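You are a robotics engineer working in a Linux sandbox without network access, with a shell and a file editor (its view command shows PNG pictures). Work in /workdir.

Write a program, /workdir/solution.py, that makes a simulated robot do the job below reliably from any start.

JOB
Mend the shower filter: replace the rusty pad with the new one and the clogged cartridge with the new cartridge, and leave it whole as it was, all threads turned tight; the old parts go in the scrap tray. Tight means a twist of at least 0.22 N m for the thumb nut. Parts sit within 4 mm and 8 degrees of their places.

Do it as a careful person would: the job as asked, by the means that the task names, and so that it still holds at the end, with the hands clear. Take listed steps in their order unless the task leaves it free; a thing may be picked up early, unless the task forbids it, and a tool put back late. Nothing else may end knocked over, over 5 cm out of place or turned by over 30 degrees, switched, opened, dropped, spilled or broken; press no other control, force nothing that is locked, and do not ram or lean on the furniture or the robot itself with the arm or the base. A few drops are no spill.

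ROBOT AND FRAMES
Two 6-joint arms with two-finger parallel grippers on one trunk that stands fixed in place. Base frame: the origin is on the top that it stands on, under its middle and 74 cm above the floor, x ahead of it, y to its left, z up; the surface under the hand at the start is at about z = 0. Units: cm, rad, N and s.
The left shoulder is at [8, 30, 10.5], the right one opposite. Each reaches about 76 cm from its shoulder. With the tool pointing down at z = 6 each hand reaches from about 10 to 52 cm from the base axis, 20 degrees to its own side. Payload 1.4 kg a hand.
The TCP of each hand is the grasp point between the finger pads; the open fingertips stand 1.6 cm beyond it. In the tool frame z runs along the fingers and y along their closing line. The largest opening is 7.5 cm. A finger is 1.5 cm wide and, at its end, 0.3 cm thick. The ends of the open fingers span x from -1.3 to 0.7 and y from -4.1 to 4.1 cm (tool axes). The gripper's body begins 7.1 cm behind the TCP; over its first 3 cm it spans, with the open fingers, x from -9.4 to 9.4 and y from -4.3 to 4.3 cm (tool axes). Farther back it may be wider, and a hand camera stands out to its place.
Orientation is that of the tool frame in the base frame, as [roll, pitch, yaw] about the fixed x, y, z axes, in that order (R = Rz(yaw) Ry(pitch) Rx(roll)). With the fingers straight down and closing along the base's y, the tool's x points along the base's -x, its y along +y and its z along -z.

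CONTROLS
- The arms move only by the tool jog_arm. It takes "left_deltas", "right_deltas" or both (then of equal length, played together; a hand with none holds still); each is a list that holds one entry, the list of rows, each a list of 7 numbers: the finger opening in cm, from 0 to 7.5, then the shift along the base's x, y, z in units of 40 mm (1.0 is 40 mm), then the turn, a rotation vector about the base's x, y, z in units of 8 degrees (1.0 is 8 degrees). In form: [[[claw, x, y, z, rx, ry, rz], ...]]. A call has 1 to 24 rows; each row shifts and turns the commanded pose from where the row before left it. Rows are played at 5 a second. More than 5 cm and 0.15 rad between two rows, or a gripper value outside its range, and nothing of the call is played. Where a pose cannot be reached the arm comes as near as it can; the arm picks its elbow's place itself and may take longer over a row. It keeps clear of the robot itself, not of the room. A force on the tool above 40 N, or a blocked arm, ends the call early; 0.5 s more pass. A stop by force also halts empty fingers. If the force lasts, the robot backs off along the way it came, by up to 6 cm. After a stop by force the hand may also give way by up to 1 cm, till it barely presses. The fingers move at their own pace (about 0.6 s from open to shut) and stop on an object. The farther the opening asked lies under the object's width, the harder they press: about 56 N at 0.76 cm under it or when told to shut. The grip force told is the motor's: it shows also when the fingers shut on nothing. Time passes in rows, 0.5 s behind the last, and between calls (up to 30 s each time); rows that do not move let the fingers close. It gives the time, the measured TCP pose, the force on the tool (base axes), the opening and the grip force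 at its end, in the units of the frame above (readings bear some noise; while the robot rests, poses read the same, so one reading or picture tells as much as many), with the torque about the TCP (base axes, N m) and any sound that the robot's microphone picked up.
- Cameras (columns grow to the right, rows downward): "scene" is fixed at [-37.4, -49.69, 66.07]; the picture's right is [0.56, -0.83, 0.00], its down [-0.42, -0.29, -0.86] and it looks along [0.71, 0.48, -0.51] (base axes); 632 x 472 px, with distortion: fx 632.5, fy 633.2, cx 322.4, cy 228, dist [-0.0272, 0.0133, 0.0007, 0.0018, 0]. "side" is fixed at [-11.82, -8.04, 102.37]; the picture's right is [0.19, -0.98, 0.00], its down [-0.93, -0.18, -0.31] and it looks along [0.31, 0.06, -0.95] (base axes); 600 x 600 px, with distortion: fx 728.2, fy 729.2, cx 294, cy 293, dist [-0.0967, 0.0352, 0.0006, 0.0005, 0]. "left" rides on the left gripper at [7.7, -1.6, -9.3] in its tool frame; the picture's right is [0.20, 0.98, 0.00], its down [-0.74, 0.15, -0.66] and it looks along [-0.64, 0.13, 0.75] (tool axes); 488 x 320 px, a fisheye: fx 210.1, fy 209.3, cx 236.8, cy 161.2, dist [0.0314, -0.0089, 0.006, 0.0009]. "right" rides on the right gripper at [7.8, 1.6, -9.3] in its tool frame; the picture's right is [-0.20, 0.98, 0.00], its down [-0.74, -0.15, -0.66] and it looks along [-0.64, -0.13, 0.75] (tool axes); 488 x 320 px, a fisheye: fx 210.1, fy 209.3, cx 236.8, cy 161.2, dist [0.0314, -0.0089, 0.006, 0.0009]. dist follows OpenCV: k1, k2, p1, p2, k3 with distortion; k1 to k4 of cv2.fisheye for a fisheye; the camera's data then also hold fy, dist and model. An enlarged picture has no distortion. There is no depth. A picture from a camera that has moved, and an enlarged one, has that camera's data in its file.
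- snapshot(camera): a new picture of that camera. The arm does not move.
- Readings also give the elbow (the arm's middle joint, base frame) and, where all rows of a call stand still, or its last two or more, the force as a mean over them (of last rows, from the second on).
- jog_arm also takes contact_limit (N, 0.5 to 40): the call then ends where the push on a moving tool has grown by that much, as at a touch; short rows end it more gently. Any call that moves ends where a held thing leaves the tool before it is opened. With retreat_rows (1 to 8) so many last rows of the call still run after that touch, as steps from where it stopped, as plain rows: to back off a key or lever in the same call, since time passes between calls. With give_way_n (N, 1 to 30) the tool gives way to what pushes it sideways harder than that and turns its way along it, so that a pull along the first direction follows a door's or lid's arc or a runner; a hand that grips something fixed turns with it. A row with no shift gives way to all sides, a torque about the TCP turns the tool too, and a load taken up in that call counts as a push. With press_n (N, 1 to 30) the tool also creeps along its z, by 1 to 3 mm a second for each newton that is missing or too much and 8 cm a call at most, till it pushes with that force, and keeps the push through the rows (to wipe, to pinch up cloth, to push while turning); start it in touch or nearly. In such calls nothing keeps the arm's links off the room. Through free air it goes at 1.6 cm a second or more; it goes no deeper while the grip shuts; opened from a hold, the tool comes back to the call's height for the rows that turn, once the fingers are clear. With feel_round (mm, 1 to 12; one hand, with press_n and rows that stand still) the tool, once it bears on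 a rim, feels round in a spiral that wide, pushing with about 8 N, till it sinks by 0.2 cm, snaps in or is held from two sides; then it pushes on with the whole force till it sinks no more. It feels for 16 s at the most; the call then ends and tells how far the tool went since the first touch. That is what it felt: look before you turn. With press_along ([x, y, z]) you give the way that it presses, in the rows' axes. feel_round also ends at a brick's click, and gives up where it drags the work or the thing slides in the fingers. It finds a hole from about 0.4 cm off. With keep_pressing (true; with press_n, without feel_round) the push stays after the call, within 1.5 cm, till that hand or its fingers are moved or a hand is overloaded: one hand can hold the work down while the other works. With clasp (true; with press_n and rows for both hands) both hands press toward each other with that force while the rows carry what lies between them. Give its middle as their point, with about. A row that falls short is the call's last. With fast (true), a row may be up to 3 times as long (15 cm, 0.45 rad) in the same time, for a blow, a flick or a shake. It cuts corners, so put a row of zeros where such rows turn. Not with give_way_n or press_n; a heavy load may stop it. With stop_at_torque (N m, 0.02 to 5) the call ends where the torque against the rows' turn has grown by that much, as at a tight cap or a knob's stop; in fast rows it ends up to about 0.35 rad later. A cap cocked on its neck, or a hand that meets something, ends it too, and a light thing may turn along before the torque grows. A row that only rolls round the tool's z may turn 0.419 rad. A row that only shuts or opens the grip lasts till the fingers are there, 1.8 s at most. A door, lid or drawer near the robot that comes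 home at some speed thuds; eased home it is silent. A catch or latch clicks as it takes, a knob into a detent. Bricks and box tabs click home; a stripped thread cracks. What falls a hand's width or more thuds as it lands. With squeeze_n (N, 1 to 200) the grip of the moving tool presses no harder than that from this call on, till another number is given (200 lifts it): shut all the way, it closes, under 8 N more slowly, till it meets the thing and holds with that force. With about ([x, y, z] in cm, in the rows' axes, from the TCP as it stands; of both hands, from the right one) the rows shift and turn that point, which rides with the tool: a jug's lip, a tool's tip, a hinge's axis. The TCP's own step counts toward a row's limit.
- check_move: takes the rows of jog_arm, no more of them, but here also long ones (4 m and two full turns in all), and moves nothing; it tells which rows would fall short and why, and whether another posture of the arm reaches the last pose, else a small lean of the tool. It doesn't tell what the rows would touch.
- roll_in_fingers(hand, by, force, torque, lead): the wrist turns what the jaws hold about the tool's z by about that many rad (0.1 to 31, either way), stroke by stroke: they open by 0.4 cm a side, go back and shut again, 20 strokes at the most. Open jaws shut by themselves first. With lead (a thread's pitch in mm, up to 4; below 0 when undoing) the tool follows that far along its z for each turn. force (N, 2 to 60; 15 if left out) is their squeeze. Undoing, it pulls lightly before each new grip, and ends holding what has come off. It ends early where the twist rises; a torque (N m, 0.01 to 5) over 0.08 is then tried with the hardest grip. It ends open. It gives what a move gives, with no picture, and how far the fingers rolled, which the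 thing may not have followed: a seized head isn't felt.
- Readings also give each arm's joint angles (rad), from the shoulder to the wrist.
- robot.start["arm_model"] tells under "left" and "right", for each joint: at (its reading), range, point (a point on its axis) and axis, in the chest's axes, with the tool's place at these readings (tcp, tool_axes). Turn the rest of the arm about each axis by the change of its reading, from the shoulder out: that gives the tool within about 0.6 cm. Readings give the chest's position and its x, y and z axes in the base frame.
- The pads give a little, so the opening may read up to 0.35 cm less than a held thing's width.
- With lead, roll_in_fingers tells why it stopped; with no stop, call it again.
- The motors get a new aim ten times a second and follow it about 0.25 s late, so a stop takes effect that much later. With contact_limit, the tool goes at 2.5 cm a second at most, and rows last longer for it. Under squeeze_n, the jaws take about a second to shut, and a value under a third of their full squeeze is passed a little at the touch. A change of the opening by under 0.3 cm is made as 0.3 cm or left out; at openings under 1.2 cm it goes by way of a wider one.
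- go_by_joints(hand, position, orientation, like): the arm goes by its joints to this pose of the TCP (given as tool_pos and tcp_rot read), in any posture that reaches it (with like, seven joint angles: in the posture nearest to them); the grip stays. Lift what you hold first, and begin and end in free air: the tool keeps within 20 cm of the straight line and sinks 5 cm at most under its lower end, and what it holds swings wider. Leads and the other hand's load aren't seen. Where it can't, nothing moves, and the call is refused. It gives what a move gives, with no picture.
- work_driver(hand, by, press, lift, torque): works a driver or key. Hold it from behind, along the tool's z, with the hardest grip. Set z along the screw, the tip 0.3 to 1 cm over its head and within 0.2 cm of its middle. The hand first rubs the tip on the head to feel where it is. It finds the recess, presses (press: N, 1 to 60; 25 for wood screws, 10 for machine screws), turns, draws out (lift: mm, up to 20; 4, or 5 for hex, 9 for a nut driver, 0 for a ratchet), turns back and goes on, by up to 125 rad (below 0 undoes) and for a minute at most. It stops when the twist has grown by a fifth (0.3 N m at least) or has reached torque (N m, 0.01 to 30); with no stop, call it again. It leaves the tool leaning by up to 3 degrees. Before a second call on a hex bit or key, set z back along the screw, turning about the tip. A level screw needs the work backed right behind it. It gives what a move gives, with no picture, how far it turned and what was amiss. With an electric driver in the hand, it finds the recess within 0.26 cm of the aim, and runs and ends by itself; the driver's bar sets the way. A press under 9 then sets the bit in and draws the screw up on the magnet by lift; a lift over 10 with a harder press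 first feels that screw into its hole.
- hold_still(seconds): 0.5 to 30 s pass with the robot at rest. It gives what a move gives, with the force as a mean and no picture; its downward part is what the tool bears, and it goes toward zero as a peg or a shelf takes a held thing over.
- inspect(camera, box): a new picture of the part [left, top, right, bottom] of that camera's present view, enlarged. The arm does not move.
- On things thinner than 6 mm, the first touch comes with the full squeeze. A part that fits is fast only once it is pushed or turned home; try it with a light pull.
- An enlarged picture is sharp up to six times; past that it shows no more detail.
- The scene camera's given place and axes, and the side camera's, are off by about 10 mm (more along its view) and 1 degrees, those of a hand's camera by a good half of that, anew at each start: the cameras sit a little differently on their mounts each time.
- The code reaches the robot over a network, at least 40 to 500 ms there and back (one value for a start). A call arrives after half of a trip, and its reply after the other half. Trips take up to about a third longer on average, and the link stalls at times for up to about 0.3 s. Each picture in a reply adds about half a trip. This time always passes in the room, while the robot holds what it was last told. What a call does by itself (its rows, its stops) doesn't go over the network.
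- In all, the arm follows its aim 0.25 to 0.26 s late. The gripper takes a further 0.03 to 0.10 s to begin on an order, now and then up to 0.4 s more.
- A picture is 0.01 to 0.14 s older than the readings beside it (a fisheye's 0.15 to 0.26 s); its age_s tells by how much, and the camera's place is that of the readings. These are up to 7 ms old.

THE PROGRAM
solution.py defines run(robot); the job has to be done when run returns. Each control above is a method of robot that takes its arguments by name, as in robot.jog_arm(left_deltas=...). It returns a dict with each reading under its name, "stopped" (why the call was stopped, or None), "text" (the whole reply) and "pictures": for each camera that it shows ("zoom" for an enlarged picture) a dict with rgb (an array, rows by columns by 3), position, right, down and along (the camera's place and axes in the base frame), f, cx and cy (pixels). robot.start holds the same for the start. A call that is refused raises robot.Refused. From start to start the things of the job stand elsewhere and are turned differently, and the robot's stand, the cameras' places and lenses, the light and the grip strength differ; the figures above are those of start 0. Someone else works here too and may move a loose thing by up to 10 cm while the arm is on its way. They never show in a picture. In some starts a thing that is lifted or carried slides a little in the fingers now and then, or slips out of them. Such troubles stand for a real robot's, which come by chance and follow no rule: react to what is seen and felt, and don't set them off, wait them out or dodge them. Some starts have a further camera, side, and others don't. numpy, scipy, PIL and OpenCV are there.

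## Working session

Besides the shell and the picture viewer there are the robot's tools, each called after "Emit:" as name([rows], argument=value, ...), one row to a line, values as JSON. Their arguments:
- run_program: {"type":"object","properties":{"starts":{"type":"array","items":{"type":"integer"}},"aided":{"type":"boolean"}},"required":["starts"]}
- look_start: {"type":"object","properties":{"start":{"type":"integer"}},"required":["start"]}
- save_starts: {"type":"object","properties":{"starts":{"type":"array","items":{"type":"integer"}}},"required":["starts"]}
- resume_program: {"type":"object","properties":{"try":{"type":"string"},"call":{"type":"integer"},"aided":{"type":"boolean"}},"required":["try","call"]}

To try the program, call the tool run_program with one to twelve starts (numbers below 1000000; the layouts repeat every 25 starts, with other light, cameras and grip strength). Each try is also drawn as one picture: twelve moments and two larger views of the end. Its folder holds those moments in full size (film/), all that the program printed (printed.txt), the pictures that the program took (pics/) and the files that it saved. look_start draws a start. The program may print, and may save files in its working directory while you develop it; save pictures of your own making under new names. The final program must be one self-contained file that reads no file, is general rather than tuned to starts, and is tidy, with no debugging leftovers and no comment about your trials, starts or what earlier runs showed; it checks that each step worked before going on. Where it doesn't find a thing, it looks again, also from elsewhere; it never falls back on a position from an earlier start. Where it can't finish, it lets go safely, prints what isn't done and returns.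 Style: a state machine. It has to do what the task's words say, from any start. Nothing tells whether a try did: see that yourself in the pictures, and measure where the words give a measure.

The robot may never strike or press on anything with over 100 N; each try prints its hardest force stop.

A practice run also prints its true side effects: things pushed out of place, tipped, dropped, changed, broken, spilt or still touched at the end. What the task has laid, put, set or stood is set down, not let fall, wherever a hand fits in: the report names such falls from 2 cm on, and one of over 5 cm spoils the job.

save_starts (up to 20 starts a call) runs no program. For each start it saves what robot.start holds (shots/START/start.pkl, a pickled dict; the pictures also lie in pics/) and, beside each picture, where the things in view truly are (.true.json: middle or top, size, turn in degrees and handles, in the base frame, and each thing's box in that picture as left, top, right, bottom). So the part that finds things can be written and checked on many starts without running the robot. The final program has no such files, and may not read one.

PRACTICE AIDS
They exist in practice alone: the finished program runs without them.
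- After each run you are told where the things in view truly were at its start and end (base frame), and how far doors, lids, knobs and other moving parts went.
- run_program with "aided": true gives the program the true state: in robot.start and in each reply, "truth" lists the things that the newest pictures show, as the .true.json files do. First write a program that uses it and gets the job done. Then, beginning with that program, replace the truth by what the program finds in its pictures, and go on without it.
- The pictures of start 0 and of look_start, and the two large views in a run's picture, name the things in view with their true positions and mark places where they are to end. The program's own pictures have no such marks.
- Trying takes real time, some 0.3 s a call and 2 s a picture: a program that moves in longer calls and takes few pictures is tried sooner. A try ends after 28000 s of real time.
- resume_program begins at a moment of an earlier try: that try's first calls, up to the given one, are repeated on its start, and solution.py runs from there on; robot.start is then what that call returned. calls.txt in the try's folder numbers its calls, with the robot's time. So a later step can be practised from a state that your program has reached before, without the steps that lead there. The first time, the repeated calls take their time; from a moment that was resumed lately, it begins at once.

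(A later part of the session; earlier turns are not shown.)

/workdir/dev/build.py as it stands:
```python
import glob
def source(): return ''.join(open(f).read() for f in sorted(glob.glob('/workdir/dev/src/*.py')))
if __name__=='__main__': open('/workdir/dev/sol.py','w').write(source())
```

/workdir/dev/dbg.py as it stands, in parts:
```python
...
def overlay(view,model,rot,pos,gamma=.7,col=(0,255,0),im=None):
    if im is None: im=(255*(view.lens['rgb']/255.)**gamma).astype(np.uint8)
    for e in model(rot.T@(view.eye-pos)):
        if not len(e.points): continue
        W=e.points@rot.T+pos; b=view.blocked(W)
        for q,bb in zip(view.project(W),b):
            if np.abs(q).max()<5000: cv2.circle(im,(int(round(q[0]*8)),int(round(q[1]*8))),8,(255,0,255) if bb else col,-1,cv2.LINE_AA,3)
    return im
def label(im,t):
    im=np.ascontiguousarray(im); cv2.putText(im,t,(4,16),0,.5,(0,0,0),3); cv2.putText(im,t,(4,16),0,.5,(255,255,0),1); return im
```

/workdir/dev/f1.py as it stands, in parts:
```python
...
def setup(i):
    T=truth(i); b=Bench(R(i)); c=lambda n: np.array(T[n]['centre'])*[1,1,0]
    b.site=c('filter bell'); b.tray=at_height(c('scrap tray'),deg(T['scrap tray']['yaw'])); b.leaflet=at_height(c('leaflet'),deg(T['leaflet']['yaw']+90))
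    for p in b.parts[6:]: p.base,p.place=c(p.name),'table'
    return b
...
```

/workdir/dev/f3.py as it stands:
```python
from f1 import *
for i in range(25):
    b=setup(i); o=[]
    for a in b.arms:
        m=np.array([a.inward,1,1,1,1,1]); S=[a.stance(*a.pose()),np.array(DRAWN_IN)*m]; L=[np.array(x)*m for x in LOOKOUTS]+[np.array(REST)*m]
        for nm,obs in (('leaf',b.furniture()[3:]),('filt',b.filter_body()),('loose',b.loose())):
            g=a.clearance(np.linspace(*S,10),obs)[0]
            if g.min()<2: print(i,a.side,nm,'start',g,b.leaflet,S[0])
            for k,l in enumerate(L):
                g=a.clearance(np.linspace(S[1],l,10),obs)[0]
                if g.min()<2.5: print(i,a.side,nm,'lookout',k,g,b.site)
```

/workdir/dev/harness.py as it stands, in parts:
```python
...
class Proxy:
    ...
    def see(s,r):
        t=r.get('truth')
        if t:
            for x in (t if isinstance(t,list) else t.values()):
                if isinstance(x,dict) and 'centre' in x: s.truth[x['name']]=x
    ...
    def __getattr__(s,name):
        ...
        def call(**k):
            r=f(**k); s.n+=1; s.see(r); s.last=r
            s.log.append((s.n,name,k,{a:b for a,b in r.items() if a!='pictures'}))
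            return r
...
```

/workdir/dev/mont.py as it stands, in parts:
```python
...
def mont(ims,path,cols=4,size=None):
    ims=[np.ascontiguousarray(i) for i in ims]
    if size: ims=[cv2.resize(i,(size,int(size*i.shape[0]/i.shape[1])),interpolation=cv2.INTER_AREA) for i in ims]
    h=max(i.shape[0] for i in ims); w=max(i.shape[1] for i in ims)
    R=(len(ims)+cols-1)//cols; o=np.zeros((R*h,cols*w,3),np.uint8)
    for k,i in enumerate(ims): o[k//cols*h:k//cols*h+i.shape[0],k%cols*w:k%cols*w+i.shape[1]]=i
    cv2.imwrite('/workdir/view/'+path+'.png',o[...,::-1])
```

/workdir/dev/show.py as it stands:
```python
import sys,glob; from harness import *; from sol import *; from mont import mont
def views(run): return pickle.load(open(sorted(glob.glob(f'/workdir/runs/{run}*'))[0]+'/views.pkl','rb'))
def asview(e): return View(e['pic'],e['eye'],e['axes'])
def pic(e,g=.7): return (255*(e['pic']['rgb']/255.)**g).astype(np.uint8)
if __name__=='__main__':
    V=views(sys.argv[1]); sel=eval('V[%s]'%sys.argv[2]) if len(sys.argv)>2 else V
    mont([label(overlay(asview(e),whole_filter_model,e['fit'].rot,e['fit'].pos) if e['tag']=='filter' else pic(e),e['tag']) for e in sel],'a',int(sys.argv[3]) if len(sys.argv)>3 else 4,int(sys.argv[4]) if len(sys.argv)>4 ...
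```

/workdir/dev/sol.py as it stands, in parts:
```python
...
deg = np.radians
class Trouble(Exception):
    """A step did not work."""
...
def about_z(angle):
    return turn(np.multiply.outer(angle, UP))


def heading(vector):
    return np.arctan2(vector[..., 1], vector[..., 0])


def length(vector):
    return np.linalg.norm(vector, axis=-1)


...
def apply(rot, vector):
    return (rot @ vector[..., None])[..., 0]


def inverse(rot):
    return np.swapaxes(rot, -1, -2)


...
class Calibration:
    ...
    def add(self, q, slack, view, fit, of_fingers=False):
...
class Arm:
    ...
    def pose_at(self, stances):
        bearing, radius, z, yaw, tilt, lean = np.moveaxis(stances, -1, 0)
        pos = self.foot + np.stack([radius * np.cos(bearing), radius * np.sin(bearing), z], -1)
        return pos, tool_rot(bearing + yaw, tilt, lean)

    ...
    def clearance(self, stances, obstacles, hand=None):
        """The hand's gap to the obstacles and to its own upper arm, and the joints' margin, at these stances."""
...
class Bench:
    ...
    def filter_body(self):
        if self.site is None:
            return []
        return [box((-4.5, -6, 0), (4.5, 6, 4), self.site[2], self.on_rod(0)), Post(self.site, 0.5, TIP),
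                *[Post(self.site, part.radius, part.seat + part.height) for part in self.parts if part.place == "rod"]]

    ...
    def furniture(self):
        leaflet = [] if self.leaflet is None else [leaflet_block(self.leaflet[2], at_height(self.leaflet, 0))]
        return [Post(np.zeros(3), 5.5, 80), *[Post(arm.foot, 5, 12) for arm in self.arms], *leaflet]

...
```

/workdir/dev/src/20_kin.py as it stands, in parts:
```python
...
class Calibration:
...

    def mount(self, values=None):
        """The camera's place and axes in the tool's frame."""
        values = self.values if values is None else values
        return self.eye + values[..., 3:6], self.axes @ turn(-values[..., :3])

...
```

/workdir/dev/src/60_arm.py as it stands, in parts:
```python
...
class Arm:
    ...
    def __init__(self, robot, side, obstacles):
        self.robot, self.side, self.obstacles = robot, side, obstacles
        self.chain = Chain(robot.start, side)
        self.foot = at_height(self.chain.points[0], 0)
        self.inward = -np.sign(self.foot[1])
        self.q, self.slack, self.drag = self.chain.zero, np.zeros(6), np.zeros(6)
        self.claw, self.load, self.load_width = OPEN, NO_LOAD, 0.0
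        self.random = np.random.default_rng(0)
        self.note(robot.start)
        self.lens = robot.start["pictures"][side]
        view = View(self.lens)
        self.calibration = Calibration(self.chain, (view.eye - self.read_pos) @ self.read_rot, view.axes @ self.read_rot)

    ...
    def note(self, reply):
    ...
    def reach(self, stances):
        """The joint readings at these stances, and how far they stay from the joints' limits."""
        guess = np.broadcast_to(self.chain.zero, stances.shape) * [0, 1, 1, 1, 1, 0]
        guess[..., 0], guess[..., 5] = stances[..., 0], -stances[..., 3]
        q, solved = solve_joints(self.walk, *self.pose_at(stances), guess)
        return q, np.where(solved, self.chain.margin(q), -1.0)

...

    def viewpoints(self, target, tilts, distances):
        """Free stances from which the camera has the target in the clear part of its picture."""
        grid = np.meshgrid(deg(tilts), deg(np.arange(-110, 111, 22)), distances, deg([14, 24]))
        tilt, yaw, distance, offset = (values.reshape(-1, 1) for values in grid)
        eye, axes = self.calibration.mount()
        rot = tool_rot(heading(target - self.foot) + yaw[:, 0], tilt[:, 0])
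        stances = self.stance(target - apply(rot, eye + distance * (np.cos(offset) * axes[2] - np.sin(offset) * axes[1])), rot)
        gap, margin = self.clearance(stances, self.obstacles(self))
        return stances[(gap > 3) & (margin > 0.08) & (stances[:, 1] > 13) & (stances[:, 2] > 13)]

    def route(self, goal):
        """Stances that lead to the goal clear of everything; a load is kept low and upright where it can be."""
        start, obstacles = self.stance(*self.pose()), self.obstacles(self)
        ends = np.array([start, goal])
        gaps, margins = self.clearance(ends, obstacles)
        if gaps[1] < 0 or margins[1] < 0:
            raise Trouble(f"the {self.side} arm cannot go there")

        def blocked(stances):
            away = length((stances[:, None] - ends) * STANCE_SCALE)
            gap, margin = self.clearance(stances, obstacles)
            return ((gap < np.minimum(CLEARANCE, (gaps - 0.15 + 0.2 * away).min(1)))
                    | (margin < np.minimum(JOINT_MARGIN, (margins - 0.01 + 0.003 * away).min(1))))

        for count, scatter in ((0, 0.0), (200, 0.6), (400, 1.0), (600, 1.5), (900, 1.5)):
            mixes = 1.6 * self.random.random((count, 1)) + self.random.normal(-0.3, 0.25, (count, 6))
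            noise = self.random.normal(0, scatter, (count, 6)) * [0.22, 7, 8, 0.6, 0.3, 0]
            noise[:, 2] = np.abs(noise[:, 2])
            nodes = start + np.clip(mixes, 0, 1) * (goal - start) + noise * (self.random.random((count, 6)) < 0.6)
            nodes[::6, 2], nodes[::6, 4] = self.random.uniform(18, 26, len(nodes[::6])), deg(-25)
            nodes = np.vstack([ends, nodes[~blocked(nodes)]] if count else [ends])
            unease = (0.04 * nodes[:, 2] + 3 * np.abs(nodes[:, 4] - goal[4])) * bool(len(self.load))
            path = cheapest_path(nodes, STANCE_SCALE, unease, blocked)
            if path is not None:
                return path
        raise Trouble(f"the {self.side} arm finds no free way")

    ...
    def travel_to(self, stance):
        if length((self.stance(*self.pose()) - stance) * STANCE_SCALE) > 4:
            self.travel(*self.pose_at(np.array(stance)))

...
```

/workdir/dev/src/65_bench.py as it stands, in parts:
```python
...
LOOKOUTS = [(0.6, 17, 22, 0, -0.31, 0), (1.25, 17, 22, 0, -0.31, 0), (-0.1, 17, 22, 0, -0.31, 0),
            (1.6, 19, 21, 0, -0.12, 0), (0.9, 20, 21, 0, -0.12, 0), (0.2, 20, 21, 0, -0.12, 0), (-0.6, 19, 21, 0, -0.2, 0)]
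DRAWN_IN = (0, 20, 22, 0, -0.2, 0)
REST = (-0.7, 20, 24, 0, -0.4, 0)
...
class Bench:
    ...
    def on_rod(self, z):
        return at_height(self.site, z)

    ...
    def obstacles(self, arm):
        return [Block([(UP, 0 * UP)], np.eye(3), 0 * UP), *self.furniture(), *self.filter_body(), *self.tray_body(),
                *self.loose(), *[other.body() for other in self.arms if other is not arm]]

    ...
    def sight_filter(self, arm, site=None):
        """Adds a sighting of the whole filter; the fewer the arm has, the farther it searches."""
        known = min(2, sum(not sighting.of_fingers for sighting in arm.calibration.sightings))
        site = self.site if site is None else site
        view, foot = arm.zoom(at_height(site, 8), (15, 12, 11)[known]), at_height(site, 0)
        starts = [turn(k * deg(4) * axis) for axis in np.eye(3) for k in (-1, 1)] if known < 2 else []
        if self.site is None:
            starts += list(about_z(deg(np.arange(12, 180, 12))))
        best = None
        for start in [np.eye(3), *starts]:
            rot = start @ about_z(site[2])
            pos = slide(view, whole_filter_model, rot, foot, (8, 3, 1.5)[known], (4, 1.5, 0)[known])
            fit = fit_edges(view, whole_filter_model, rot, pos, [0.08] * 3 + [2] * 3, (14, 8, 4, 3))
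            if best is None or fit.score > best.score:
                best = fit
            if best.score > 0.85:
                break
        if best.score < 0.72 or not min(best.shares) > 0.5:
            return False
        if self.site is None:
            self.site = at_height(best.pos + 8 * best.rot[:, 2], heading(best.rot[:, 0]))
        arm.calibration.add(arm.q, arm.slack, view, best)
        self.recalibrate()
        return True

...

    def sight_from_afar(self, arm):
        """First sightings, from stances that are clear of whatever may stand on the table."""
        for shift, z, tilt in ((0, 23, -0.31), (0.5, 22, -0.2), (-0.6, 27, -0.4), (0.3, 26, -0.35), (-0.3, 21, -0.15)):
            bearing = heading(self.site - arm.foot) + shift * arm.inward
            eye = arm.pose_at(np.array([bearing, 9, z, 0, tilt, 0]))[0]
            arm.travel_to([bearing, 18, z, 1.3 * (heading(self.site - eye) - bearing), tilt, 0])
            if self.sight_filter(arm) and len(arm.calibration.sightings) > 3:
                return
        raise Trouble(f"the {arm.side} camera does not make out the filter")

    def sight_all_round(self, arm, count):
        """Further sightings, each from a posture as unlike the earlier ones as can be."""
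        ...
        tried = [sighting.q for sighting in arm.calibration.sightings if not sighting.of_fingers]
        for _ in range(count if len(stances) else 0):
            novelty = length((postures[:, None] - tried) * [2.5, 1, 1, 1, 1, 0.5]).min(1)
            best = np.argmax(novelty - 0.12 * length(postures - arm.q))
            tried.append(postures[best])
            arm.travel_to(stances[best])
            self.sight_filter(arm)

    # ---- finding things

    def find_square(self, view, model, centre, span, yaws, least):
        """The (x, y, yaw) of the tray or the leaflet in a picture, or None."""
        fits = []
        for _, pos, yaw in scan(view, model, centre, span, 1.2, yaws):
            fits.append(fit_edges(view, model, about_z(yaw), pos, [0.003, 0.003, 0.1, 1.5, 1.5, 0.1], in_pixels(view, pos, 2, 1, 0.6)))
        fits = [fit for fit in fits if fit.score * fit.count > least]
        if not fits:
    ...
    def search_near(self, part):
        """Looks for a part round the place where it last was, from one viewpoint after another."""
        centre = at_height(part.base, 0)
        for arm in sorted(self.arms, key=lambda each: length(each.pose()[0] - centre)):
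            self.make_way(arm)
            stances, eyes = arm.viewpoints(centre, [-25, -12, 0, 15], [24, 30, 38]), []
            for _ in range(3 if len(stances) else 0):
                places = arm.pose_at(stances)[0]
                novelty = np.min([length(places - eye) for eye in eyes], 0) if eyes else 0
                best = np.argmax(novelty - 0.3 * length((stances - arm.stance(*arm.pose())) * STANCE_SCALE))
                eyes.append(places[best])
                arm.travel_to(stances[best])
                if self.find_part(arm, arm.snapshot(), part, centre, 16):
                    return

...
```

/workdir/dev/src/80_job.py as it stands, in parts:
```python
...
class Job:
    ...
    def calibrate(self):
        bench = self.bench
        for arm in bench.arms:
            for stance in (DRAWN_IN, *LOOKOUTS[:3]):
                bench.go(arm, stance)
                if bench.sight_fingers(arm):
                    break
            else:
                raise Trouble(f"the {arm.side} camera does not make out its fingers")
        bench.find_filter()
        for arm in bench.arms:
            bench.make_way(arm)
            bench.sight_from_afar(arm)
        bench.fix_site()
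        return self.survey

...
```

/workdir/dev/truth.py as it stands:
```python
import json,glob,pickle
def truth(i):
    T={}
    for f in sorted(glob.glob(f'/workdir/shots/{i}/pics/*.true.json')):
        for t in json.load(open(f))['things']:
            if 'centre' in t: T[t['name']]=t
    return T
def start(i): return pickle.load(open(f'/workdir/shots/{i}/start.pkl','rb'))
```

```bash
cd /workdir/dev && sed -i '/^DRAWN_IN/d; s/(1.6, 19, 21, 0, -0.12, 0)/(1.45, 19, 21, 0, -0.12, 0)/' src/65_bench.py && sed -i 's/(DRAWN_IN, \*LOOKOUTS\[:3\])/(REST, *LOOKOUTS[:3])/' src/80_job.py && python3 build.py && sed -i 's/DRAWN_IN/REST/' f3.py && python3 f3.py
```

```text
0 left leaf start [0.9 4.1 6.8 9.2 8.6 8.1 7.6 7.1 6.7 6.3] [49.4  1.1 -0.1] [-0.  33.8 10.9  0.   0.   0. ]
6 right leaf start [-0.1  2.   5.2  7.8  8.5  8.   7.5  7.1  6.7  6.3] [52.6 -3.9 -0.1] [ 0.  33.7 12.4 -0.   0.  -0. ]
9 left leaf start [0.8 4.1 6.9 9.1 8.6 8.1 7.6 7.1 6.7 6.3] [49.1  1.3  0.1] [-0.  33.8 11.3  0.   0.   0. ]
12 left leaf start [-0.7  1.4  2.7  4.3  6.1  8.   7.5  7.1  6.7  6.3] [54.6 11.9  0.3] [-0.  33.6 12.9  0.   0.   0. ]
13 left leaf start [1.6 4.5 6.9 9.  8.5 8.  7.5 7.1 6.7 6.3] [41.5  0.3  0. ] [-0.  33.5 11.5  0.   0.   0. ]
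14 right leaf start [-0.3  1.5  2.5  4.   6.5  8.3  7.7  7.2  6.7  6.3] [52.7 -5.3 -0.2] [ 0.2 33.4 12.2 -0.2  0.   0. ]
16 right leaf start [1.  4.4 7.7 8.9 8.4 7.9 7.5 7.  6.7 6.3] [55.7 -2.3 -0.2] [ 0.  33.6 12.2 -0.   0.  -0. ]
17 left leaf start [-1.4  1.4  4.5  6.9  8.6  8.1  7.6  7.1  6.7  6.3] [40.9  3.1  0.2] [ 0.  33.6 11.8  0.   0.  -0. ]
19 left leaf start [-0.5  1.6  3.8  6.3  8.6  8.1  7.6  7.1  6.7  6.3] [50.1  7.2  0. ] [-0.  33.7 11.8  0.   0.   0. ]
22 right leaf start [1.3 3.6 6.1 8.7 8.5 8.  7.6 7.1 6.7 6.3] [ 51.6 -22.6   0.1] [ 0.  33.9 12.  -0.   0.  -0. ]
23 left leaf start [0.4 2.6 5.  7.  8.3 7.8 7.4 7.  6.7 6.3] [51.8 16.8  0.2] [-0.  33.4 14.2  0.   0.   0. ]
```

Emit:
run_program(starts=[0], aided=true)

```text
start 0: the program ran to its end; ended at 10 s after 7 calls; force stops 0; side effects: none; picture: runs/021_start0/film.png
truly, at the start (base frame, cm): new pad middle [16.3, -15.0, 1.0], turned -114.0 degrees; new cartridge middle [31.5, -27.7, 3.0], turned -142.0 degrees; spreader disc middle [23.5, -5.0, 12.6], turned -90.0 degrees; filter bell middle [23.5, -5.0, 9.1], turned -90.0 degrees; sealing ring middle [23.5, -5.0, 14.6], turned -90.0 degrees; thumb nut middle [23.5, -5.0, 16.0], turned -90.0 degrees; rusty pad middle [23.5, -5.0, 5.0], turned -90.0 degrees; clogged cartridge middle [23.5, -5.0, 9.0], turned -90.0 degrees; scrap tray top [26.6, 14.3, 0.4], turned -93.0 degrees; scrap tray middle [26.6, 14.3, 1.5], turned -93.0 degrees; leaflet middle [49.4, 1.1, 13.3], turned -93.0 degrees
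truly, at the end (base frame, cm): new pad middle [16.3, -15.0, 1.0], turned -114.0 degrees; new cartridge middle [31.5, -27.7, 3.0], turned -142.0 degrees; spreader disc middle [23.5, -5.0, 12.6], turned -90.0 degrees; filter bell middle [23.5, -5.0, 9.1], turned -90.0 degrees; sealing ring middle [23.5, -5.0, 14.6], turned -90.0 degrees; thumb nut middle [23.5, -5.0, 16.0], turned -90.0 degrees; rusty pad middle [23.5, -5.0, 5.0], turned -90.0 degrees; clogged cartridge middle [23.5, -5.0, 9.0], turned -90.0 degrees; scrap tray top [26.6, 14.3, 0.4], turned -93.0 degrees; scrap tray middle [26.6, 14.3, 1.5], turned -93.0 degrees; leaflet middle [49.4, 1.1, 13.3], turned -93.0 degrees
[0 t0 real0 cpu0] calibrate
   fingers l v0 0.97/70 True
   fingers r v1 0.92/66 True
   snap l (-36,17,22,2,-18) v2
   sight l (-34,17,22,-1,-16) v3 0.91/133 True tip off mm [-0.83 -8.37 18.75] [0.98 0.8  1.  ]
calibrate: the left arm cannot go there
   site [21.94 -5.22 -0.06]  | true [23.5 -5.   9.1] tilt 0
Traceback (most recent call last):
  File "/workdir/dev/tracer.py", line 87, in drive
    print('[%d t%.0f real%.0f cpu%.0f] %s'%(P.n,P.last['t'],time.time()-t0,time.process_time()-c0,name),*([m.part.name,m.arm.side,'%s>%s'%(m.part.place,m.goal),m.target,'tilt %.0f'%np.degrees(np.arctan2(m.grasp.rot[2,0],-m.grasp.rot[2,2]))] if name=='take' else []),flush=True)
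                                                ~~~~~~^^^^^
KeyError: 't'
```

```bash
cd /workdir/dev && cat > f4.py <<'E'
from f1 import *
np.set_printoptions(precision=2,suppress=True,linewidth=200)
seen=set()
for i in range(25):
    b=setup(i)
    if tuple(b.site) in seen: continue
    seen.add(tuple(b.site))
    for arm in b.arms:
        o=[]
        for shift, z, tilt in ((0, 23, -0.31), (0.5, 22, -0.2), (-0.6, 27, -0.4), (0.3, 26, -0.35), (-0.3, 21, -0.15)):
            bearing = heading(b.site - arm.foot) + shift * arm.inward
            eye = arm.pose_at(np.array([bearing, 9, z, 0, tilt, 0]))[0]
            s=np.array([bearing, 18, z, 1.3 * (heading(b.site - eye) - bearing), tilt, 0])
            g,m=arm.clearance(s[None],[*b.furniture(),*b.filter_body()]); o.append('%.0f:%.1f/%.2f'%(np.degrees(s[3]),g[0],m[0]))
        print(b.site[:2],arm.side,*o)
E
python3 f4.py; python3 -c "
from f1 import *
b=setup(0)
for a in b.arms: print(a.chain.low,a.chain.high)"
```

```text
[23.5 -5. ] left 0:5.1/-0.02 47:-2.0/-1.37 -57:10.2/-0.29 29:3.2/-0.14 -29:5.4/-0.08
[23.5 -5. ] right 0:5.2/-0.02 -51:2.5/-0.13 61:10.7/-0.32 -31:5.6/-0.15 31:5.7/-0.08
[ 28.5 -15. ] left 0:5.1/-0.02 45:-1.8/-1.38 -53:9.7/-0.27 27:3.1/-0.14 -27:5.2/-0.08
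[ 28.5 -15. ] right -0:5.2/-0.02 -54:6.6/-0.14 64:10.5/-0.34 -33:9.5/-0.16 33:5.8/-0.08
[28.5 10. ] left -0:5.1/-0.02 52:6.7/-0.13 -61:10.7/-0.32 32:9.2/-0.15 -32:5.7/-0.08
[28.5 10. ] right 0:5.2/-0.02 -46:0.6/-0.12 54:9.8/-0.28 -28:4.0/-0.14 28:5.3/-0.08
[23.5  5. ] left -0:5.1/-0.02 51:2.5/-0.13 -61:10.7/-0.32 31:5.6/-0.15 -31:5.7/-0.08
[23.5  5. ] right 0:5.2/-0.02 -47:-0.1/-0.12 57:10.2/-0.29 -29:3.2/-0.14 29:5.4/-0.08
[18.5  0. ] left 0:5.1/-0.02 50:-2.1/-1.37 -60:10.6/-3.13 31:-2.0/-1.49 -31:5.6/-0.08
[18.5  0. ] right -0:5.1/-0.02 -50:-0.9/-0.13 60:10.6/-0.31 -31:1.9/-0.15 31:5.6/-0.08
[ 28.5 -10. ] left 0:5.2/-0.02 46:-1.9/-1.38 -54:9.8/-0.28 28:4.0/-0.14 -28:5.3/-0.08
[ 28.5 -10. ] right 0:5.2/-0.02 -52:6.7/-0.13 61:10.7/-0.32 -32:9.2/-0.15 32:5.7/-0.08
[23.5 10. ] left 0:5.1/-0.02 54:4.6/-0.14 -64:10.5/-0.34 33:7.5/-0.16 -33:5.9/-0.08
[23.5 10. ] right -0:5.2/-0.02 -46:-0.8/-0.12 55:9.9/-0.28 -28:2.0/-0.14 28:5.3/-0.08
[18.5 10. ] left 0:5.2/-0.02 57:-2.5/-1.35 -67:10.2/-2.97 35:4.5/-0.17 -35:5.6/-0.09
[18.5 10. ] right 0:3.5/-0.02 -47:-2.0/-0.12 56:10.0/-0.29 -28:-0.2/-0.14 28:5.3/-0.08
[23.5  0. ] left 0:5.1/-0.02 49:-2.0/-1.37 -58:10.4/-0.30 30:4.1/-0.15 -30:5.5/-0.08
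[23.5  0. ] right 0:5.1/-0.02 -49:0.9/-0.13 58:10.5/-0.30 -30:4.1/-0.15 30:5.5/-0.08
[18.5 -5. ] left 0:4.4/-0.02 48:-2.0/-1.37 -57:10.3/-3.17 29:-2.0/-1.49 -29:5.4/-0.08
[18.5 -5. ] right 0:5.1/-0.02 -53:-0.0/-0.14 63:10.6/-0.33 -33:3.0/-0.16 33:5.8/-0.08
[-2.5 -1.5  0.1 -1.5  0.1 -2. ] [3.  2.  3.  1.5 3.1 2. ]
[-2.5 -1.5  0.1 -1.5  0.1 -2. ] [3.  2.  3.  1.5 3.1 2. ]
```

```bash
cd /workdir/dev && python3 - <<'E'
s=open('src/65_bench.py').read()
a=s.index("    def sight_from_afar"); b=s.index("    # ---- finding things")
s=s[:a]+'''    def sight_all_round(self, arm, count, careful=False):
        """Sightings from postures as unlike each other as can be; a careful arm stays high and near its foot."""
        seen = 0
        for attempt in range(2 * count):
            stances = arm.viewpoints(self.on_rod(8), [-35, -25, -12, 0, 20], [22, 26, 32, 38, 46], 5 if careful else 3)
            if careful:
                stances = stances[(stances[:, 1] < 21) & (stances[:, 2] > 17) & (np.abs(stances[:, 3]) < 1)]
            if seen == count or not len(stances):
                break
            postures = arm.reach(stances)[0]
            novelty = length((postures[:, None] - arm.visited) * [2.5, 1, 1, 1, 1, 0.5]).min(1)
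            if arm.calibration.count() == 0:
                novelty = np.minimum(novelty, 0.3 * attempt) - np.abs(stances[:, 3])
            arm.travel_to(stances[np.argmax(novelty - 0.12 * length(postures - arm.q))])
            arm.visited.append(arm.q)
            seen += self.sight_filter(arm)
        if arm.calibration.count() < 3:
            raise Trouble(f"the {arm.side} camera does not make out the filter")

'''+s[b:]
s=s.replace("known = min(2, sum(not sighting.of_fingers for sighting in arm.calibration.sightings))","known = min(2, arm.calibration.count())")
open('src/65_bench.py','w').write(s)
s=open('src/20_kin.py').read()
s=s.replace('''    def mount(self''','''    def count(self):
        return sum(not sighting.of_fingers for sighting in self.sightings)

    def mount(self''')
open('src/20_kin.py','w').write(s)
s=open('src/60_arm.py').read()
s=s.replace("def viewpoints(self, target, tilts, distances):","def viewpoints(self, target, tilts, distances, least_gap=3):")
s=s.replace("(gap > 3) & (margin > 0.08)","(gap > least_gap) & (margin > 0.08)")
s=s.replace("        self.note(robot.start)\n","        self.note(robot.start)\n        self.visited = [self.q]\n")
open('src/60_arm.py','w').write(s)
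s=open('src/80_job.py').read()
s=s.replace("bench.sight_from_afar(arm)","bench.sight_all_round(arm, 3, careful=True)")
open('src/80_job.py','w').write(s)
s=open('harness.py').read()
s=s.replace("s.see(r); s.last=r","s.see(r); s.last=r if 't' in r else s.last")
open('harness.py','w').write(s)
E
python3 build.py; cat > f4.py <<'E'
from f1 import *
np.set_printoptions(precision=2,suppress=True,linewidth=200)
for i in range(25):
    b=setup(i); o=[]
    for arm in b.arms:
        other=[a for a in b.arms if a is not arm][0]; q0=other.q; other.q=other.reach(np.array(REST)*[other.inward,1,1,1,1,1])[0]
        lf,tr=b.leaflet,b.tray; b.leaflet=None
        stances = arm.viewpoints(b.on_rod(8), [-35, -25, -12, 0, 20], [22, 26, 32, 38, 46], 5)
        stances = stances[(stances[:, 1] < 21) & (stances[:, 2] > 17) & (np.abs(stances[:, 3]) < 1)]
        b.leaflet=lf
        o.append((len(stances),arm.clearance(stances,b.furniture()[3:])[0].min(initial=99).round(1), np.ptp(arm.reach(stances)[0],axis=0) if len(stances) else None))
    print(i,b.site[:2],o)
E
python3 f4.py
```

```text
0 [23.5 -5. ] [(1, np.float64(5.9), array([0., 0., 0., 0., 0., 0.])), (2, np.float64(5.9), array([0.39, 0.06, 0.29, 0.21, 0.42, 0.67]))]Traceback (most recent call last):
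  File "/workdir/dev/f4.py", line 11, in <module>
    o.append((len(stances),arm.clearance(stances,b.furniture()[3:])[0].min(initial=99).round(1), np.ptp(arm.reach(stances)[0],axis=0) if len(stances) else None))
                           ~~~~~~~~~~~~~^^^^^^^^^^^^^^^^^^^^^^^^^^^
  File "/workdir/dev/sol.py", line 804, in clearance
    q, margin = self.reach(stances)
                ~~~~~~~~~~^^^^^^^^^
  File "/workdir/dev/sol.py", line 781, in reach
    q, solved = solve_joints(self.walk, *self.pose_at(stances), guess)
                ~~~~~~~~~~~~^^^^^^^^^^^^^^^^^^^^^^^^^^^^^^^^^^^^^^^^^^
  File "/workdir/dev/sol.py", line 116, in solve_joints
    if np.abs(miss).max() < 2e-3:
       ~~~~~~~~~~~~~~~~^^
    return umr_maximum(a, axis, None, out, keepdims, initial, where)
ValueError: zero-size array to reduction operation maximum which has no identity
```

```bash
cd /workdir/dev && python3 - <<'E'
s=open('src/60_arm.py').read()
a=s.index("    def viewpoints"); b=s.index("    def route")
s=s[:a]+'''    def viewpoints(self, target, radius, distances, careful=False):
        """Free stances from which the camera has what lies within radius of the target in the clear part of its
        picture. A careful arm stays high and near its foot."""
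        low, high = ([-0.9, 16, 18, -1, -0.5, 0], [0.9, 21, 27, 1, 0.2, 0]) if careful else (
            [-0.9, 15, 14, -2, -0.65, 0], [0.9, 45, 30, 2, 0.4, 0])
        stances = self.random.uniform(low, high, (6000, 6)) + heading(target - self.foot) * np.eye(6)[0]
        (pos, rot), (eye, axes) = self.pose_at(stances), self.calibration.mount()
        sight = apply(axes @ inverse(rot), target - pos - apply(rot, eye))
        (across, up), half = np.arctan2(sight[:, :2] * [1, -1], sight[:, 2:]).T, np.arctan(radius / length(sight))
        stances = stances[(np.abs(across) + half < deg(45)) & (up + half < deg(42)) & (up - half / 2 > deg(4))
                          & (length(sight) > distances[0]) & (length(sight) < distances[1])][:400]
        if len(stances):
            gap, margin = self.clearance(stances, self.obstacles(self))
            stances = stances[(gap > (4.5 if careful else 3)) & (margin > 0.06)]
        return stances

'''+s[b:]
open('src/60_arm.py','w').write(s)
s=open('src/65_bench.py').read()
s=s.replace('''            stances = arm.viewpoints(self.on_rod(8), [-35, -25, -12, 0, 20], [22, 26, 32, 38, 46], 5 if careful else 3)
            if careful:
                stances = stances[(stances[:, 1] < 21) & (stances[:, 2] > 17) & (np.abs(stances[:, 3]) < 1)]
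''','''            stances = arm.viewpoints(self.on_rod(8), 9, (20, 55 if careful else 42), careful)
''')
s=s.replace("arm.viewpoints(centre, [-25, -12, 0, 15], [24, 30, 38]), []","arm.viewpoints(centre, 9, (22, 42)), []")
s=s.replace("Sightings from postures as unlike each other as can be; a careful arm stays high and near its foot.","Adds sightings from postures that are as unlike each other as can be.")
open('src/65_bench.py','w').write(s)
E
python3 build.py; cat > f4.py <<'E'
from f1 import *
np.set_printoptions(precision=1,suppress=True,linewidth=200)
for i in range(25):
    b=setup(i); o=[]
    for arm in b.arms:
        other=[a for a in b.arms if a is not arm][0]; other.q=other.reach(np.array(REST)*[other.inward,1,1,1,1,1])[0]
        lf,tr=b.leaflet,b.tray; b.leaflet=None; t0=time.time()
        stances = arm.viewpoints(b.on_rod(8), 9,(20,55),True)
        b.leaflet=lf
        s2=arm.viewpoints(b.on_rod(8), 9,(20,42))
        o+=[len(stances),arm.clearance(stances,b.furniture()[3:])[0].min(initial=99).round(1), np.ptp(arm.reach(stances)[0],axis=0),len(s2),np.ptp(arm.reach(s2)[0],axis=0),'%.2fs |'%(time.time()-t0)]
    print(i,b.site[:2],*o)
E
python3 f4.py
```

```text
0 [23.5 -5. ] 41 4.7 [1.  0.2 0.3 0.2 0.6 1.4] 20 [0.8 0.7 0.5 0.5 0.8 1.6] 0.11s | 44 4.5 [1.2 0.3 0.3 0.2 0.7 1.8] 25 [1.4 0.6 0.6 0.5 1.  2.1] 0.09s |
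1 [ 28.5 -15. ] 7 5.6 [0.6 0.1 0.1 0.1 0.3 0.6] 26 [1.  0.9 0.9 0.4 0.9 1.6] 0.05s | 48 4.5 [1.7 0.3 0.3 0.2 0.7 1.7] 21 [1.3 0.6 0.5 0.4 1.  2.3] 0.09s |
2 [28.5 10. ] 57 4.5 [1.3 0.4 0.3 0.2 0.6 1.4] 20 [1.2 0.6 0.5 0.4 0.9 2.2] 0.10s | 11 6.1 [1.  0.2 0.3 0.1 0.5 1. ] 41 [0.9 1.1 1.  0.5 1.  1.8] 0.05s |
3 [23.5 -5. ] 39 4.7 [1.  0.2 0.3 0.2 0.6 1.4] 19 [0.7 0.7 0.5 0.5 0.8 1.6] 0.09s | 44 4.5 [1.2 0.3 0.3 0.2 0.7 1.8] 24 [1.4 0.6 0.6 0.5 1.  2.1] 0.09s |
4 [28.5 10. ] 57 4.5 [1.3 0.4 0.3 0.2 0.6 1.4] 20 [1.2 0.6 0.5 0.4 0.9 2.2] 0.10s | 12 6.1 [1.  0.2 0.3 0.1 0.5 1. ] 43 [0.9 1.1 1.  0.5 1.  1.8] 0.05s |
5 [ 28.5 -15. ] 7 5.6 [0.6 0.2 0.2 0.1 0.3 0.7] 26 [1.  0.9 0.9 0.4 0.9 1.6] 0.05s | 48 4.5 [1.7 0.3 0.3 0.2 0.7 1.7] 21 [1.3 0.6 0.5 0.4 1.  2.3] 0.09s |
6 [23.5 -5. ] 39 4.7 [1.  0.2 0.3 0.2 0.6 1.4] 20 [0.8 0.7 0.5 0.5 0.8 1.6] 0.09s | 44 4.5 [1.2 0.3 0.3 0.2 0.7 1.8] 24 [1.4 0.6 0.5 0.3 1.  2.1] 0.09s |
7 [ 28.5 -15. ] 7 5.6 [0.6 0.2 0.2 0.1 0.3 0.7] 25 [1.  0.9 0.9 0.4 0.8 1.5] 0.05s | 48 4.5 [1.7 0.3 0.3 0.2 0.7 1.7] 20 [1.3 0.5 0.5 0.4 1.  2.2] 0.09s |
8 [28.5 10. ] 57 4.5 [1.3 0.4 0.3 0.2 0.6 1.4] 20 [1.2 0.6 0.5 0.4 0.9 2.2] 0.10s | 11 6.1 [1.  0.2 0.3 0.1 0.5 1. ] 43 [0.9 1.1 1.  0.5 1.  1.8] 0.06s |
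9 [23.5  5. ] 50 4.5 [1.1 0.4 0.4 0.2 0.6 1.5] 18 [1.  0.6 0.5 0.4 0.9 2.2] 0.11s | 34 4.9 [1.1 0.2 0.4 0.2 0.7 1.4] 36 [1.4 1.1 0.9 0.5 1.2 2.3] 0.08s |
10 [18.5  0. ] 49 4.5 [0.9 0.3 0.4 0.2 0.7 1.6] 10 [0.7 0.4 0.5 0.4 0.6 1.3] 0.10s | 36 4.9 [1.1 0.2 0.3 0.2 0.7 1.4] 18 [1.2 0.8 0.5 0.4 1.  2.1] 0.09s |
11 [ 28.5 -10. ] 14 5.6 [0.9 0.2 0.3 0.2 0.5 1.1] 41 [1.  0.9 0.8 0.6 1.1 2. ] 0.07s | 54 4.5 [1.4 0.3 0.3 0.2 0.7 1.7] 23 [1.6 0.6 0.6 0.5 1.  2.1] 0.10s |
12 [23.5 10. ] 33 4.5 [1.6 0.3 0.3 0.2 0.8 1.9] 20 [0.9 0.6 0.5 0.3 0.7 1.6] 0.11s | 16 6.0 [0.9 0.2 0.3 0.2 0.5 0.9] 41 [1.3 1.1 1.  0.5 1.2 2.3] 0.07s |
13 [18.5 10. ] 9 5.0 [1.  0.2 0.1 0.1 0.6 1.5] 6 [1.2 0.4 0.3 0.2 0.9 2. ] 0.10s | 22 5.2 [1.  0.2 0.3 0.2 0.6 1.3] 32 [1.4 0.9 0.8 0.6 1.1 2.3] 0.07s |
14 [23.5 -5. ] 40 4.7 [1.  0.2 0.3 0.2 0.6 1.4] 20 [0.8 0.7 0.5 0.5 0.8 1.6] 0.10s | 44 4.5 [1.2 0.3 0.3 0.2 0.7 1.8] 24 [1.4 0.6 0.5 0.3 1.  2.1] 0.09s |
15 [ 28.5 -15. ] 8 5.6 [0.6 0.2 0.2 0.1 0.3 0.7] 25 [1.  0.9 0.9 0.4 0.8 1.5] 0.05s | 50 4.5 [1.7 0.3 0.3 0.2 0.7 1.7] 21 [1.3 0.6 0.5 0.4 1.  2.3] 0.09s |
16 [23.5  0. ] 55 4.5 [1.  0.3 0.4 0.2 0.7 1.6] 17 [0.9 0.5 0.7 0.4 0.7 1.3] 0.10s | 45 4.7 [1.1 0.3 0.3 0.2 0.7 1.4] 31 [1.2 0.9 0.6 0.5 0.9 1.8] 0.09s |
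17 [18.5 10. ] 9 5.0 [1.  0.2 0.1 0.1 0.6 1.5] 6 [1.2 0.4 0.3 0.2 0.9 2. ] 0.10s | 22 5.2 [1.  0.2 0.3 0.2 0.6 1.2] 32 [1.4 0.9 0.7 0.6 1.1 2.3] 0.07s |
18 [23.5 -5. ] 41 4.7 [1.  0.2 0.3 0.2 0.6 1.4] 19 [0.7 0.7 0.5 0.5 0.8 1.6] 0.09s | 45 4.5 [1.2 0.3 0.3 0.2 0.7 1.8] 25 [1.4 0.6 0.6 0.5 1.  2.1] 0.09s |
19 [23.5 -5. ] 40 4.7 [1.  0.2 0.3 0.2 0.6 1.4] 19 [0.7 0.7 0.5 0.5 0.8 1.6] 0.09s | 43 4.5 [1.2 0.3 0.3 0.2 0.7 1.8] 25 [1.4 0.6 0.6 0.5 1.  2.1] 0.09s |
20 [18.5 -5. ] 52 4.5 [0.9 0.3 0.3 0.2 0.6 1.4] 9 [0.6 0.5 0.6 0.4 0.4 0.8] 0.11s | 35 4.5 [1.1 0.3 0.2 0.2 0.6 1.4] 16 [1.3 0.7 0.5 0.3 0.9 2.2] 0.09s |
21 [23.5  0. ] 55 4.5 [1.  0.3 0.4 0.2 0.7 1.6] 16 [0.9 0.5 0.7 0.4 0.7 1.3] 0.10s | 46 4.7 [1.1 0.3 0.3 0.2 0.7 1.4] 31 [1.2 0.9 0.6 0.5 0.9 1.8] 0.09s |
22 [ 28.5 -15. ] 7 5.6 [0.6 0.1 0.1 0.1 0.3 0.7] 25 [1.  0.9 0.9 0.4 0.8 1.5] 0.04s | 48 4.5 [1.7 0.3 0.3 0.2 0.7 1.7] 21 [1.3 0.6 0.5 0.4 1.  2.3] 0.08s |
23 [23.5 10. ] 33 4.5 [1.6 0.3 0.3 0.2 0.8 1.9] 20 [0.9 0.6 0.5 0.3 0.7 1.6] 0.10s | 15 6.0 [0.9 0.2 0.3 0.1 0.5 0.9] 42 [1.3 1.1 1.  0.5 1.2 2.3] 0.06s |
24 [23.5  0. ] 55 4.5 [1.  0.3 0.4 0.2 0.7 1.6] 16 [0.9 0.5 0.7 0.4 0.7 1.3] 0.10s | 46 4.7 [1.1 0.3 0.3 0.2 0.7 1.4] 31 [1.2 0.9 0.6 0.5 0.9 1.8] 0.08s |
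```

```bash
cd /workdir/dev && sed -i 's/(6000, 6)) + heading/(25000, 6)) + heading/; s/distances\[1\])\]\[:400\]/distances[1])][:600]/' src/60_arm.py && python3 build.py && python3 f4.py | head -3
```

```text
0 [23.5 -5. ] 78 4.6 [1.2 0.3 0.4 0.2 0.7 1.6] 48 [1.  0.9 0.8 0.6 1.  1.9] 0.18s | 68 4.5 [1.2 0.3 0.3 0.2 0.7 1.8] 29 [1.7 0.6 0.7 0.5 1.1 2.2] 0.13s |
1 [ 28.5 -15. ] 20 5.1 [0.7 0.2 0.2 0.1 0.4 0.7] 70 [0.9 1.  1.  0.6 1.  1.7] 0.11s | 71 4.5 [1.7 0.3 0.4 0.2 0.7 1.7] 31 [1.6 0.8 0.6 0.3 1.1 2.5] 0.13s |
2 [28.5 10. ] 86 4.5 [1.4 0.4 0.4 0.2 0.7 1.6] 28 [1.4 0.6 0.5 0.3 1.  1.9] 0.15s | 47 5.0 [1.1 0.3 0.4 0.1 0.6 1.4] 80 [1.1 1.  1.1 0.5 1.  1.8] 0.11s |
```

Emit:
run_program(starts=[0], aided=true)

```text
start 0: the program ran to its end; ended at 61 s after 38 calls; force stops 0; side effects: none; picture: runs/022_start0/film.png
truly, at the start (base frame, cm): new pad middle [16.3, -15.0, 1.0], turned -114.0 degrees; new cartridge middle [31.5, -27.7, 3.0], turned -142.0 degrees; spreader disc middle [23.5, -5.0, 12.6], turned -90.0 degrees; filter bell middle [23.5, -5.0, 9.1], turned -90.0 degrees; sealing ring middle [23.5, -5.0, 14.6], turned -90.0 degrees; thumb nut middle [23.5, -5.0, 16.0], turned -90.0 degrees; rusty pad middle [23.5, -5.0, 5.0], turned -90.0 degrees; clogged cartridge middle [23.5, -5.0, 9.0], turned -90.0 degrees; scrap tray top [26.6, 14.3, 0.4], turned -93.0 degrees; scrap tray middle [26.6, 14.3, 1.5], turned -93.0 degrees; leaflet middle [49.4, 1.1, 13.3], turned -93.0 degrees
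truly, at the end (base frame, cm): new pad middle [16.3, -15.0, 1.0], turned -114.0 degrees; new cartridge middle [31.5, -27.7, 3.0], turned -142.0 degrees; spreader disc middle [23.5, -5.0, 12.6], turned -90.0 degrees; filter bell middle [23.5, -5.0, 9.1], turned -90.0 degrees; sealing ring middle [23.5, -5.0, 14.6], turned -90.0 degrees; thumb nut middle [23.5, -5.0, 16.0], turned -90.0 degrees; rusty pad middle [23.5, -5.0, 5.0], turned -90.0 degrees; clogged cartridge middle [23.5, -5.0, 9.0], turned -90.0 degrees; scrap tray top [26.6, 14.3, 0.4], turned -93.0 degrees; scrap tray middle [26.6, 14.3, 1.5], turned -93.0 degrees
   sight l (-34,17,22,0,-16) v3 0.91/133 True tip off mm [-0.58 -7.94 18.25] [0.98 0.8  1.  ]
   sight l (-70,19,21,34,-28) v4 0.90/52 False tip off mm [-0.59  2.35  4.4 ] [0.98 0.2   nan]
   sight l (-39,18,20,-9,-28) v5 0.90/109 True tip off mm [-1.34 -1.9   1.58] [0.98 0.69 1.  ]
   sight l (-19,20,23,-34,-27) v6 0.92/139 True tip off mm [ 2.47 -1.18 -1.81] [1.  0.8 1. ]
   sight l (-58,20,25,-4,-25) v7 0.90/132 True tip off mm [ 4.63 -2.16  4.58] [0.98 0.79 1.  ]
   sight r (38,18,20,-3,-21) v8 0.92/95 True tip off mm [ 8.01  4.8  15.31] [1.  0.7 1. ]
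   sight r (76,16,21,-29,-26) v9 0.90/134 True tip off mm [-0.76  7.28  4.55] [1.   0.75 1.  ]
   sight r (68,17,21,32,-23) v10 0.91/120 True tip off mm [1.44 0.29 0.02] [1.   0.76 1.  ]
   site [22.38 -4.4  -0.  ]  | true [23.5 -5.   9.1] tilt 0
[22 t33 real35 cpu2] survey
   snap r (34,17,22,0,-18) v11
   square leaflet_model v12 0.34/32 None [(np.float64(0.31), 36), (np.float64(0.24), 33), (np.float64(0.34), 32)]  | true [49.4  1.1 13.3] tilt 0
   square tray_model v13 0.72/32 [25.25 14.18 -0.05] [(np.float64(0.72), 32), (np.float64(0.31), 32), (np.float64(0.31), 32)]  | true [26.6 14.3  1.5] tilt 0
   look r new pad v14 1.00/50 at [ 14.82 -14.72   0.15] moved [-0.33 -0.32  0.15]  | true [ 16.3 -15.    1. ] tilt 0 err [-1.48  0.28  0.15]
   look r new cartridge v15 0.86/94 at [ 29.98 -27.44  -0.11] moved [ 0.43  0.01 -0.11]  | true [ 31.5 -27.7   3. ] tilt 0 err [-1.52  0.26 -0.11]
   snap r (71,17,22,-0,-19) v16
   square leaflet_model v17 0.29/28 None [(np.float64(0.28), 29), (np.float64(0.27), 26), (np.float64(0.29), 28)]  | true [49.4  1.1 13.3] tilt 0
   snap r (-6,16,22,1,-16) v18
   square leaflet_model v19 0.29/34 None [(np.float64(0.29), 38), (np.float64(0.29), 34), (np.float64(0.29), 38)]  | true [49.4  1.1 13.3] tilt 0
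   snap l (-35,17,22,1,-19) v20
   square leaflet_model v21 0.35/31 None [(np.float64(0.3), 27), (np.float64(0.35), 31), (np.float64(0.18), 22)]  | true [49.4  1.1 13.3] tilt 0
   snap l (-72,17,22,-0,-17) v22
   square leaflet_model v23 0.56/36 None [(np.float64(0.42), 31), (np.float64(0.45), 31), (np.float64(0.56), 36)]  | true [49.4  1.1 13.3] tilt 0
   snap l (7,17,22,-1,-17) v24
   square leaflet_model v25 0.44/18 None [(np.float64(0.15), 34), (np.float64(0.44), 18), (np.float64(0.28), 36)]  | true [49.4  1.1 13.3] tilt 0
survey: the right arm cannot go there
[38 t61 real63 cpu4] recover
[38 t61 real63 cpu4] give_up
Not done.
end: calls 38 t 60.9 real 63 cpu 4 setbacks 1
```

```bash
cd /workdir/dev && cat > v1.py <<'E'
from show import *
V=views('022'); ims=[]
for k in (11,16,18,20,22,24):
    e=V[k]; v=asview(e); t=e['truth']['leaflet']
    im=overlay(v,leaflet_model,about_z(deg(t['yaw']+90)),np.array(t['centre'])*[1,1,0]+[-1.1,.6,0])
    f=V[k+1]; im=overlay(v,leaflet_model,f['rot'],f['pos'],col=(255,0,0),im=im)
    ims.append(label(im,str(k)))
mont(ims,'a',2,640)
E
python3 v1.py
```

```text
(no output)
```

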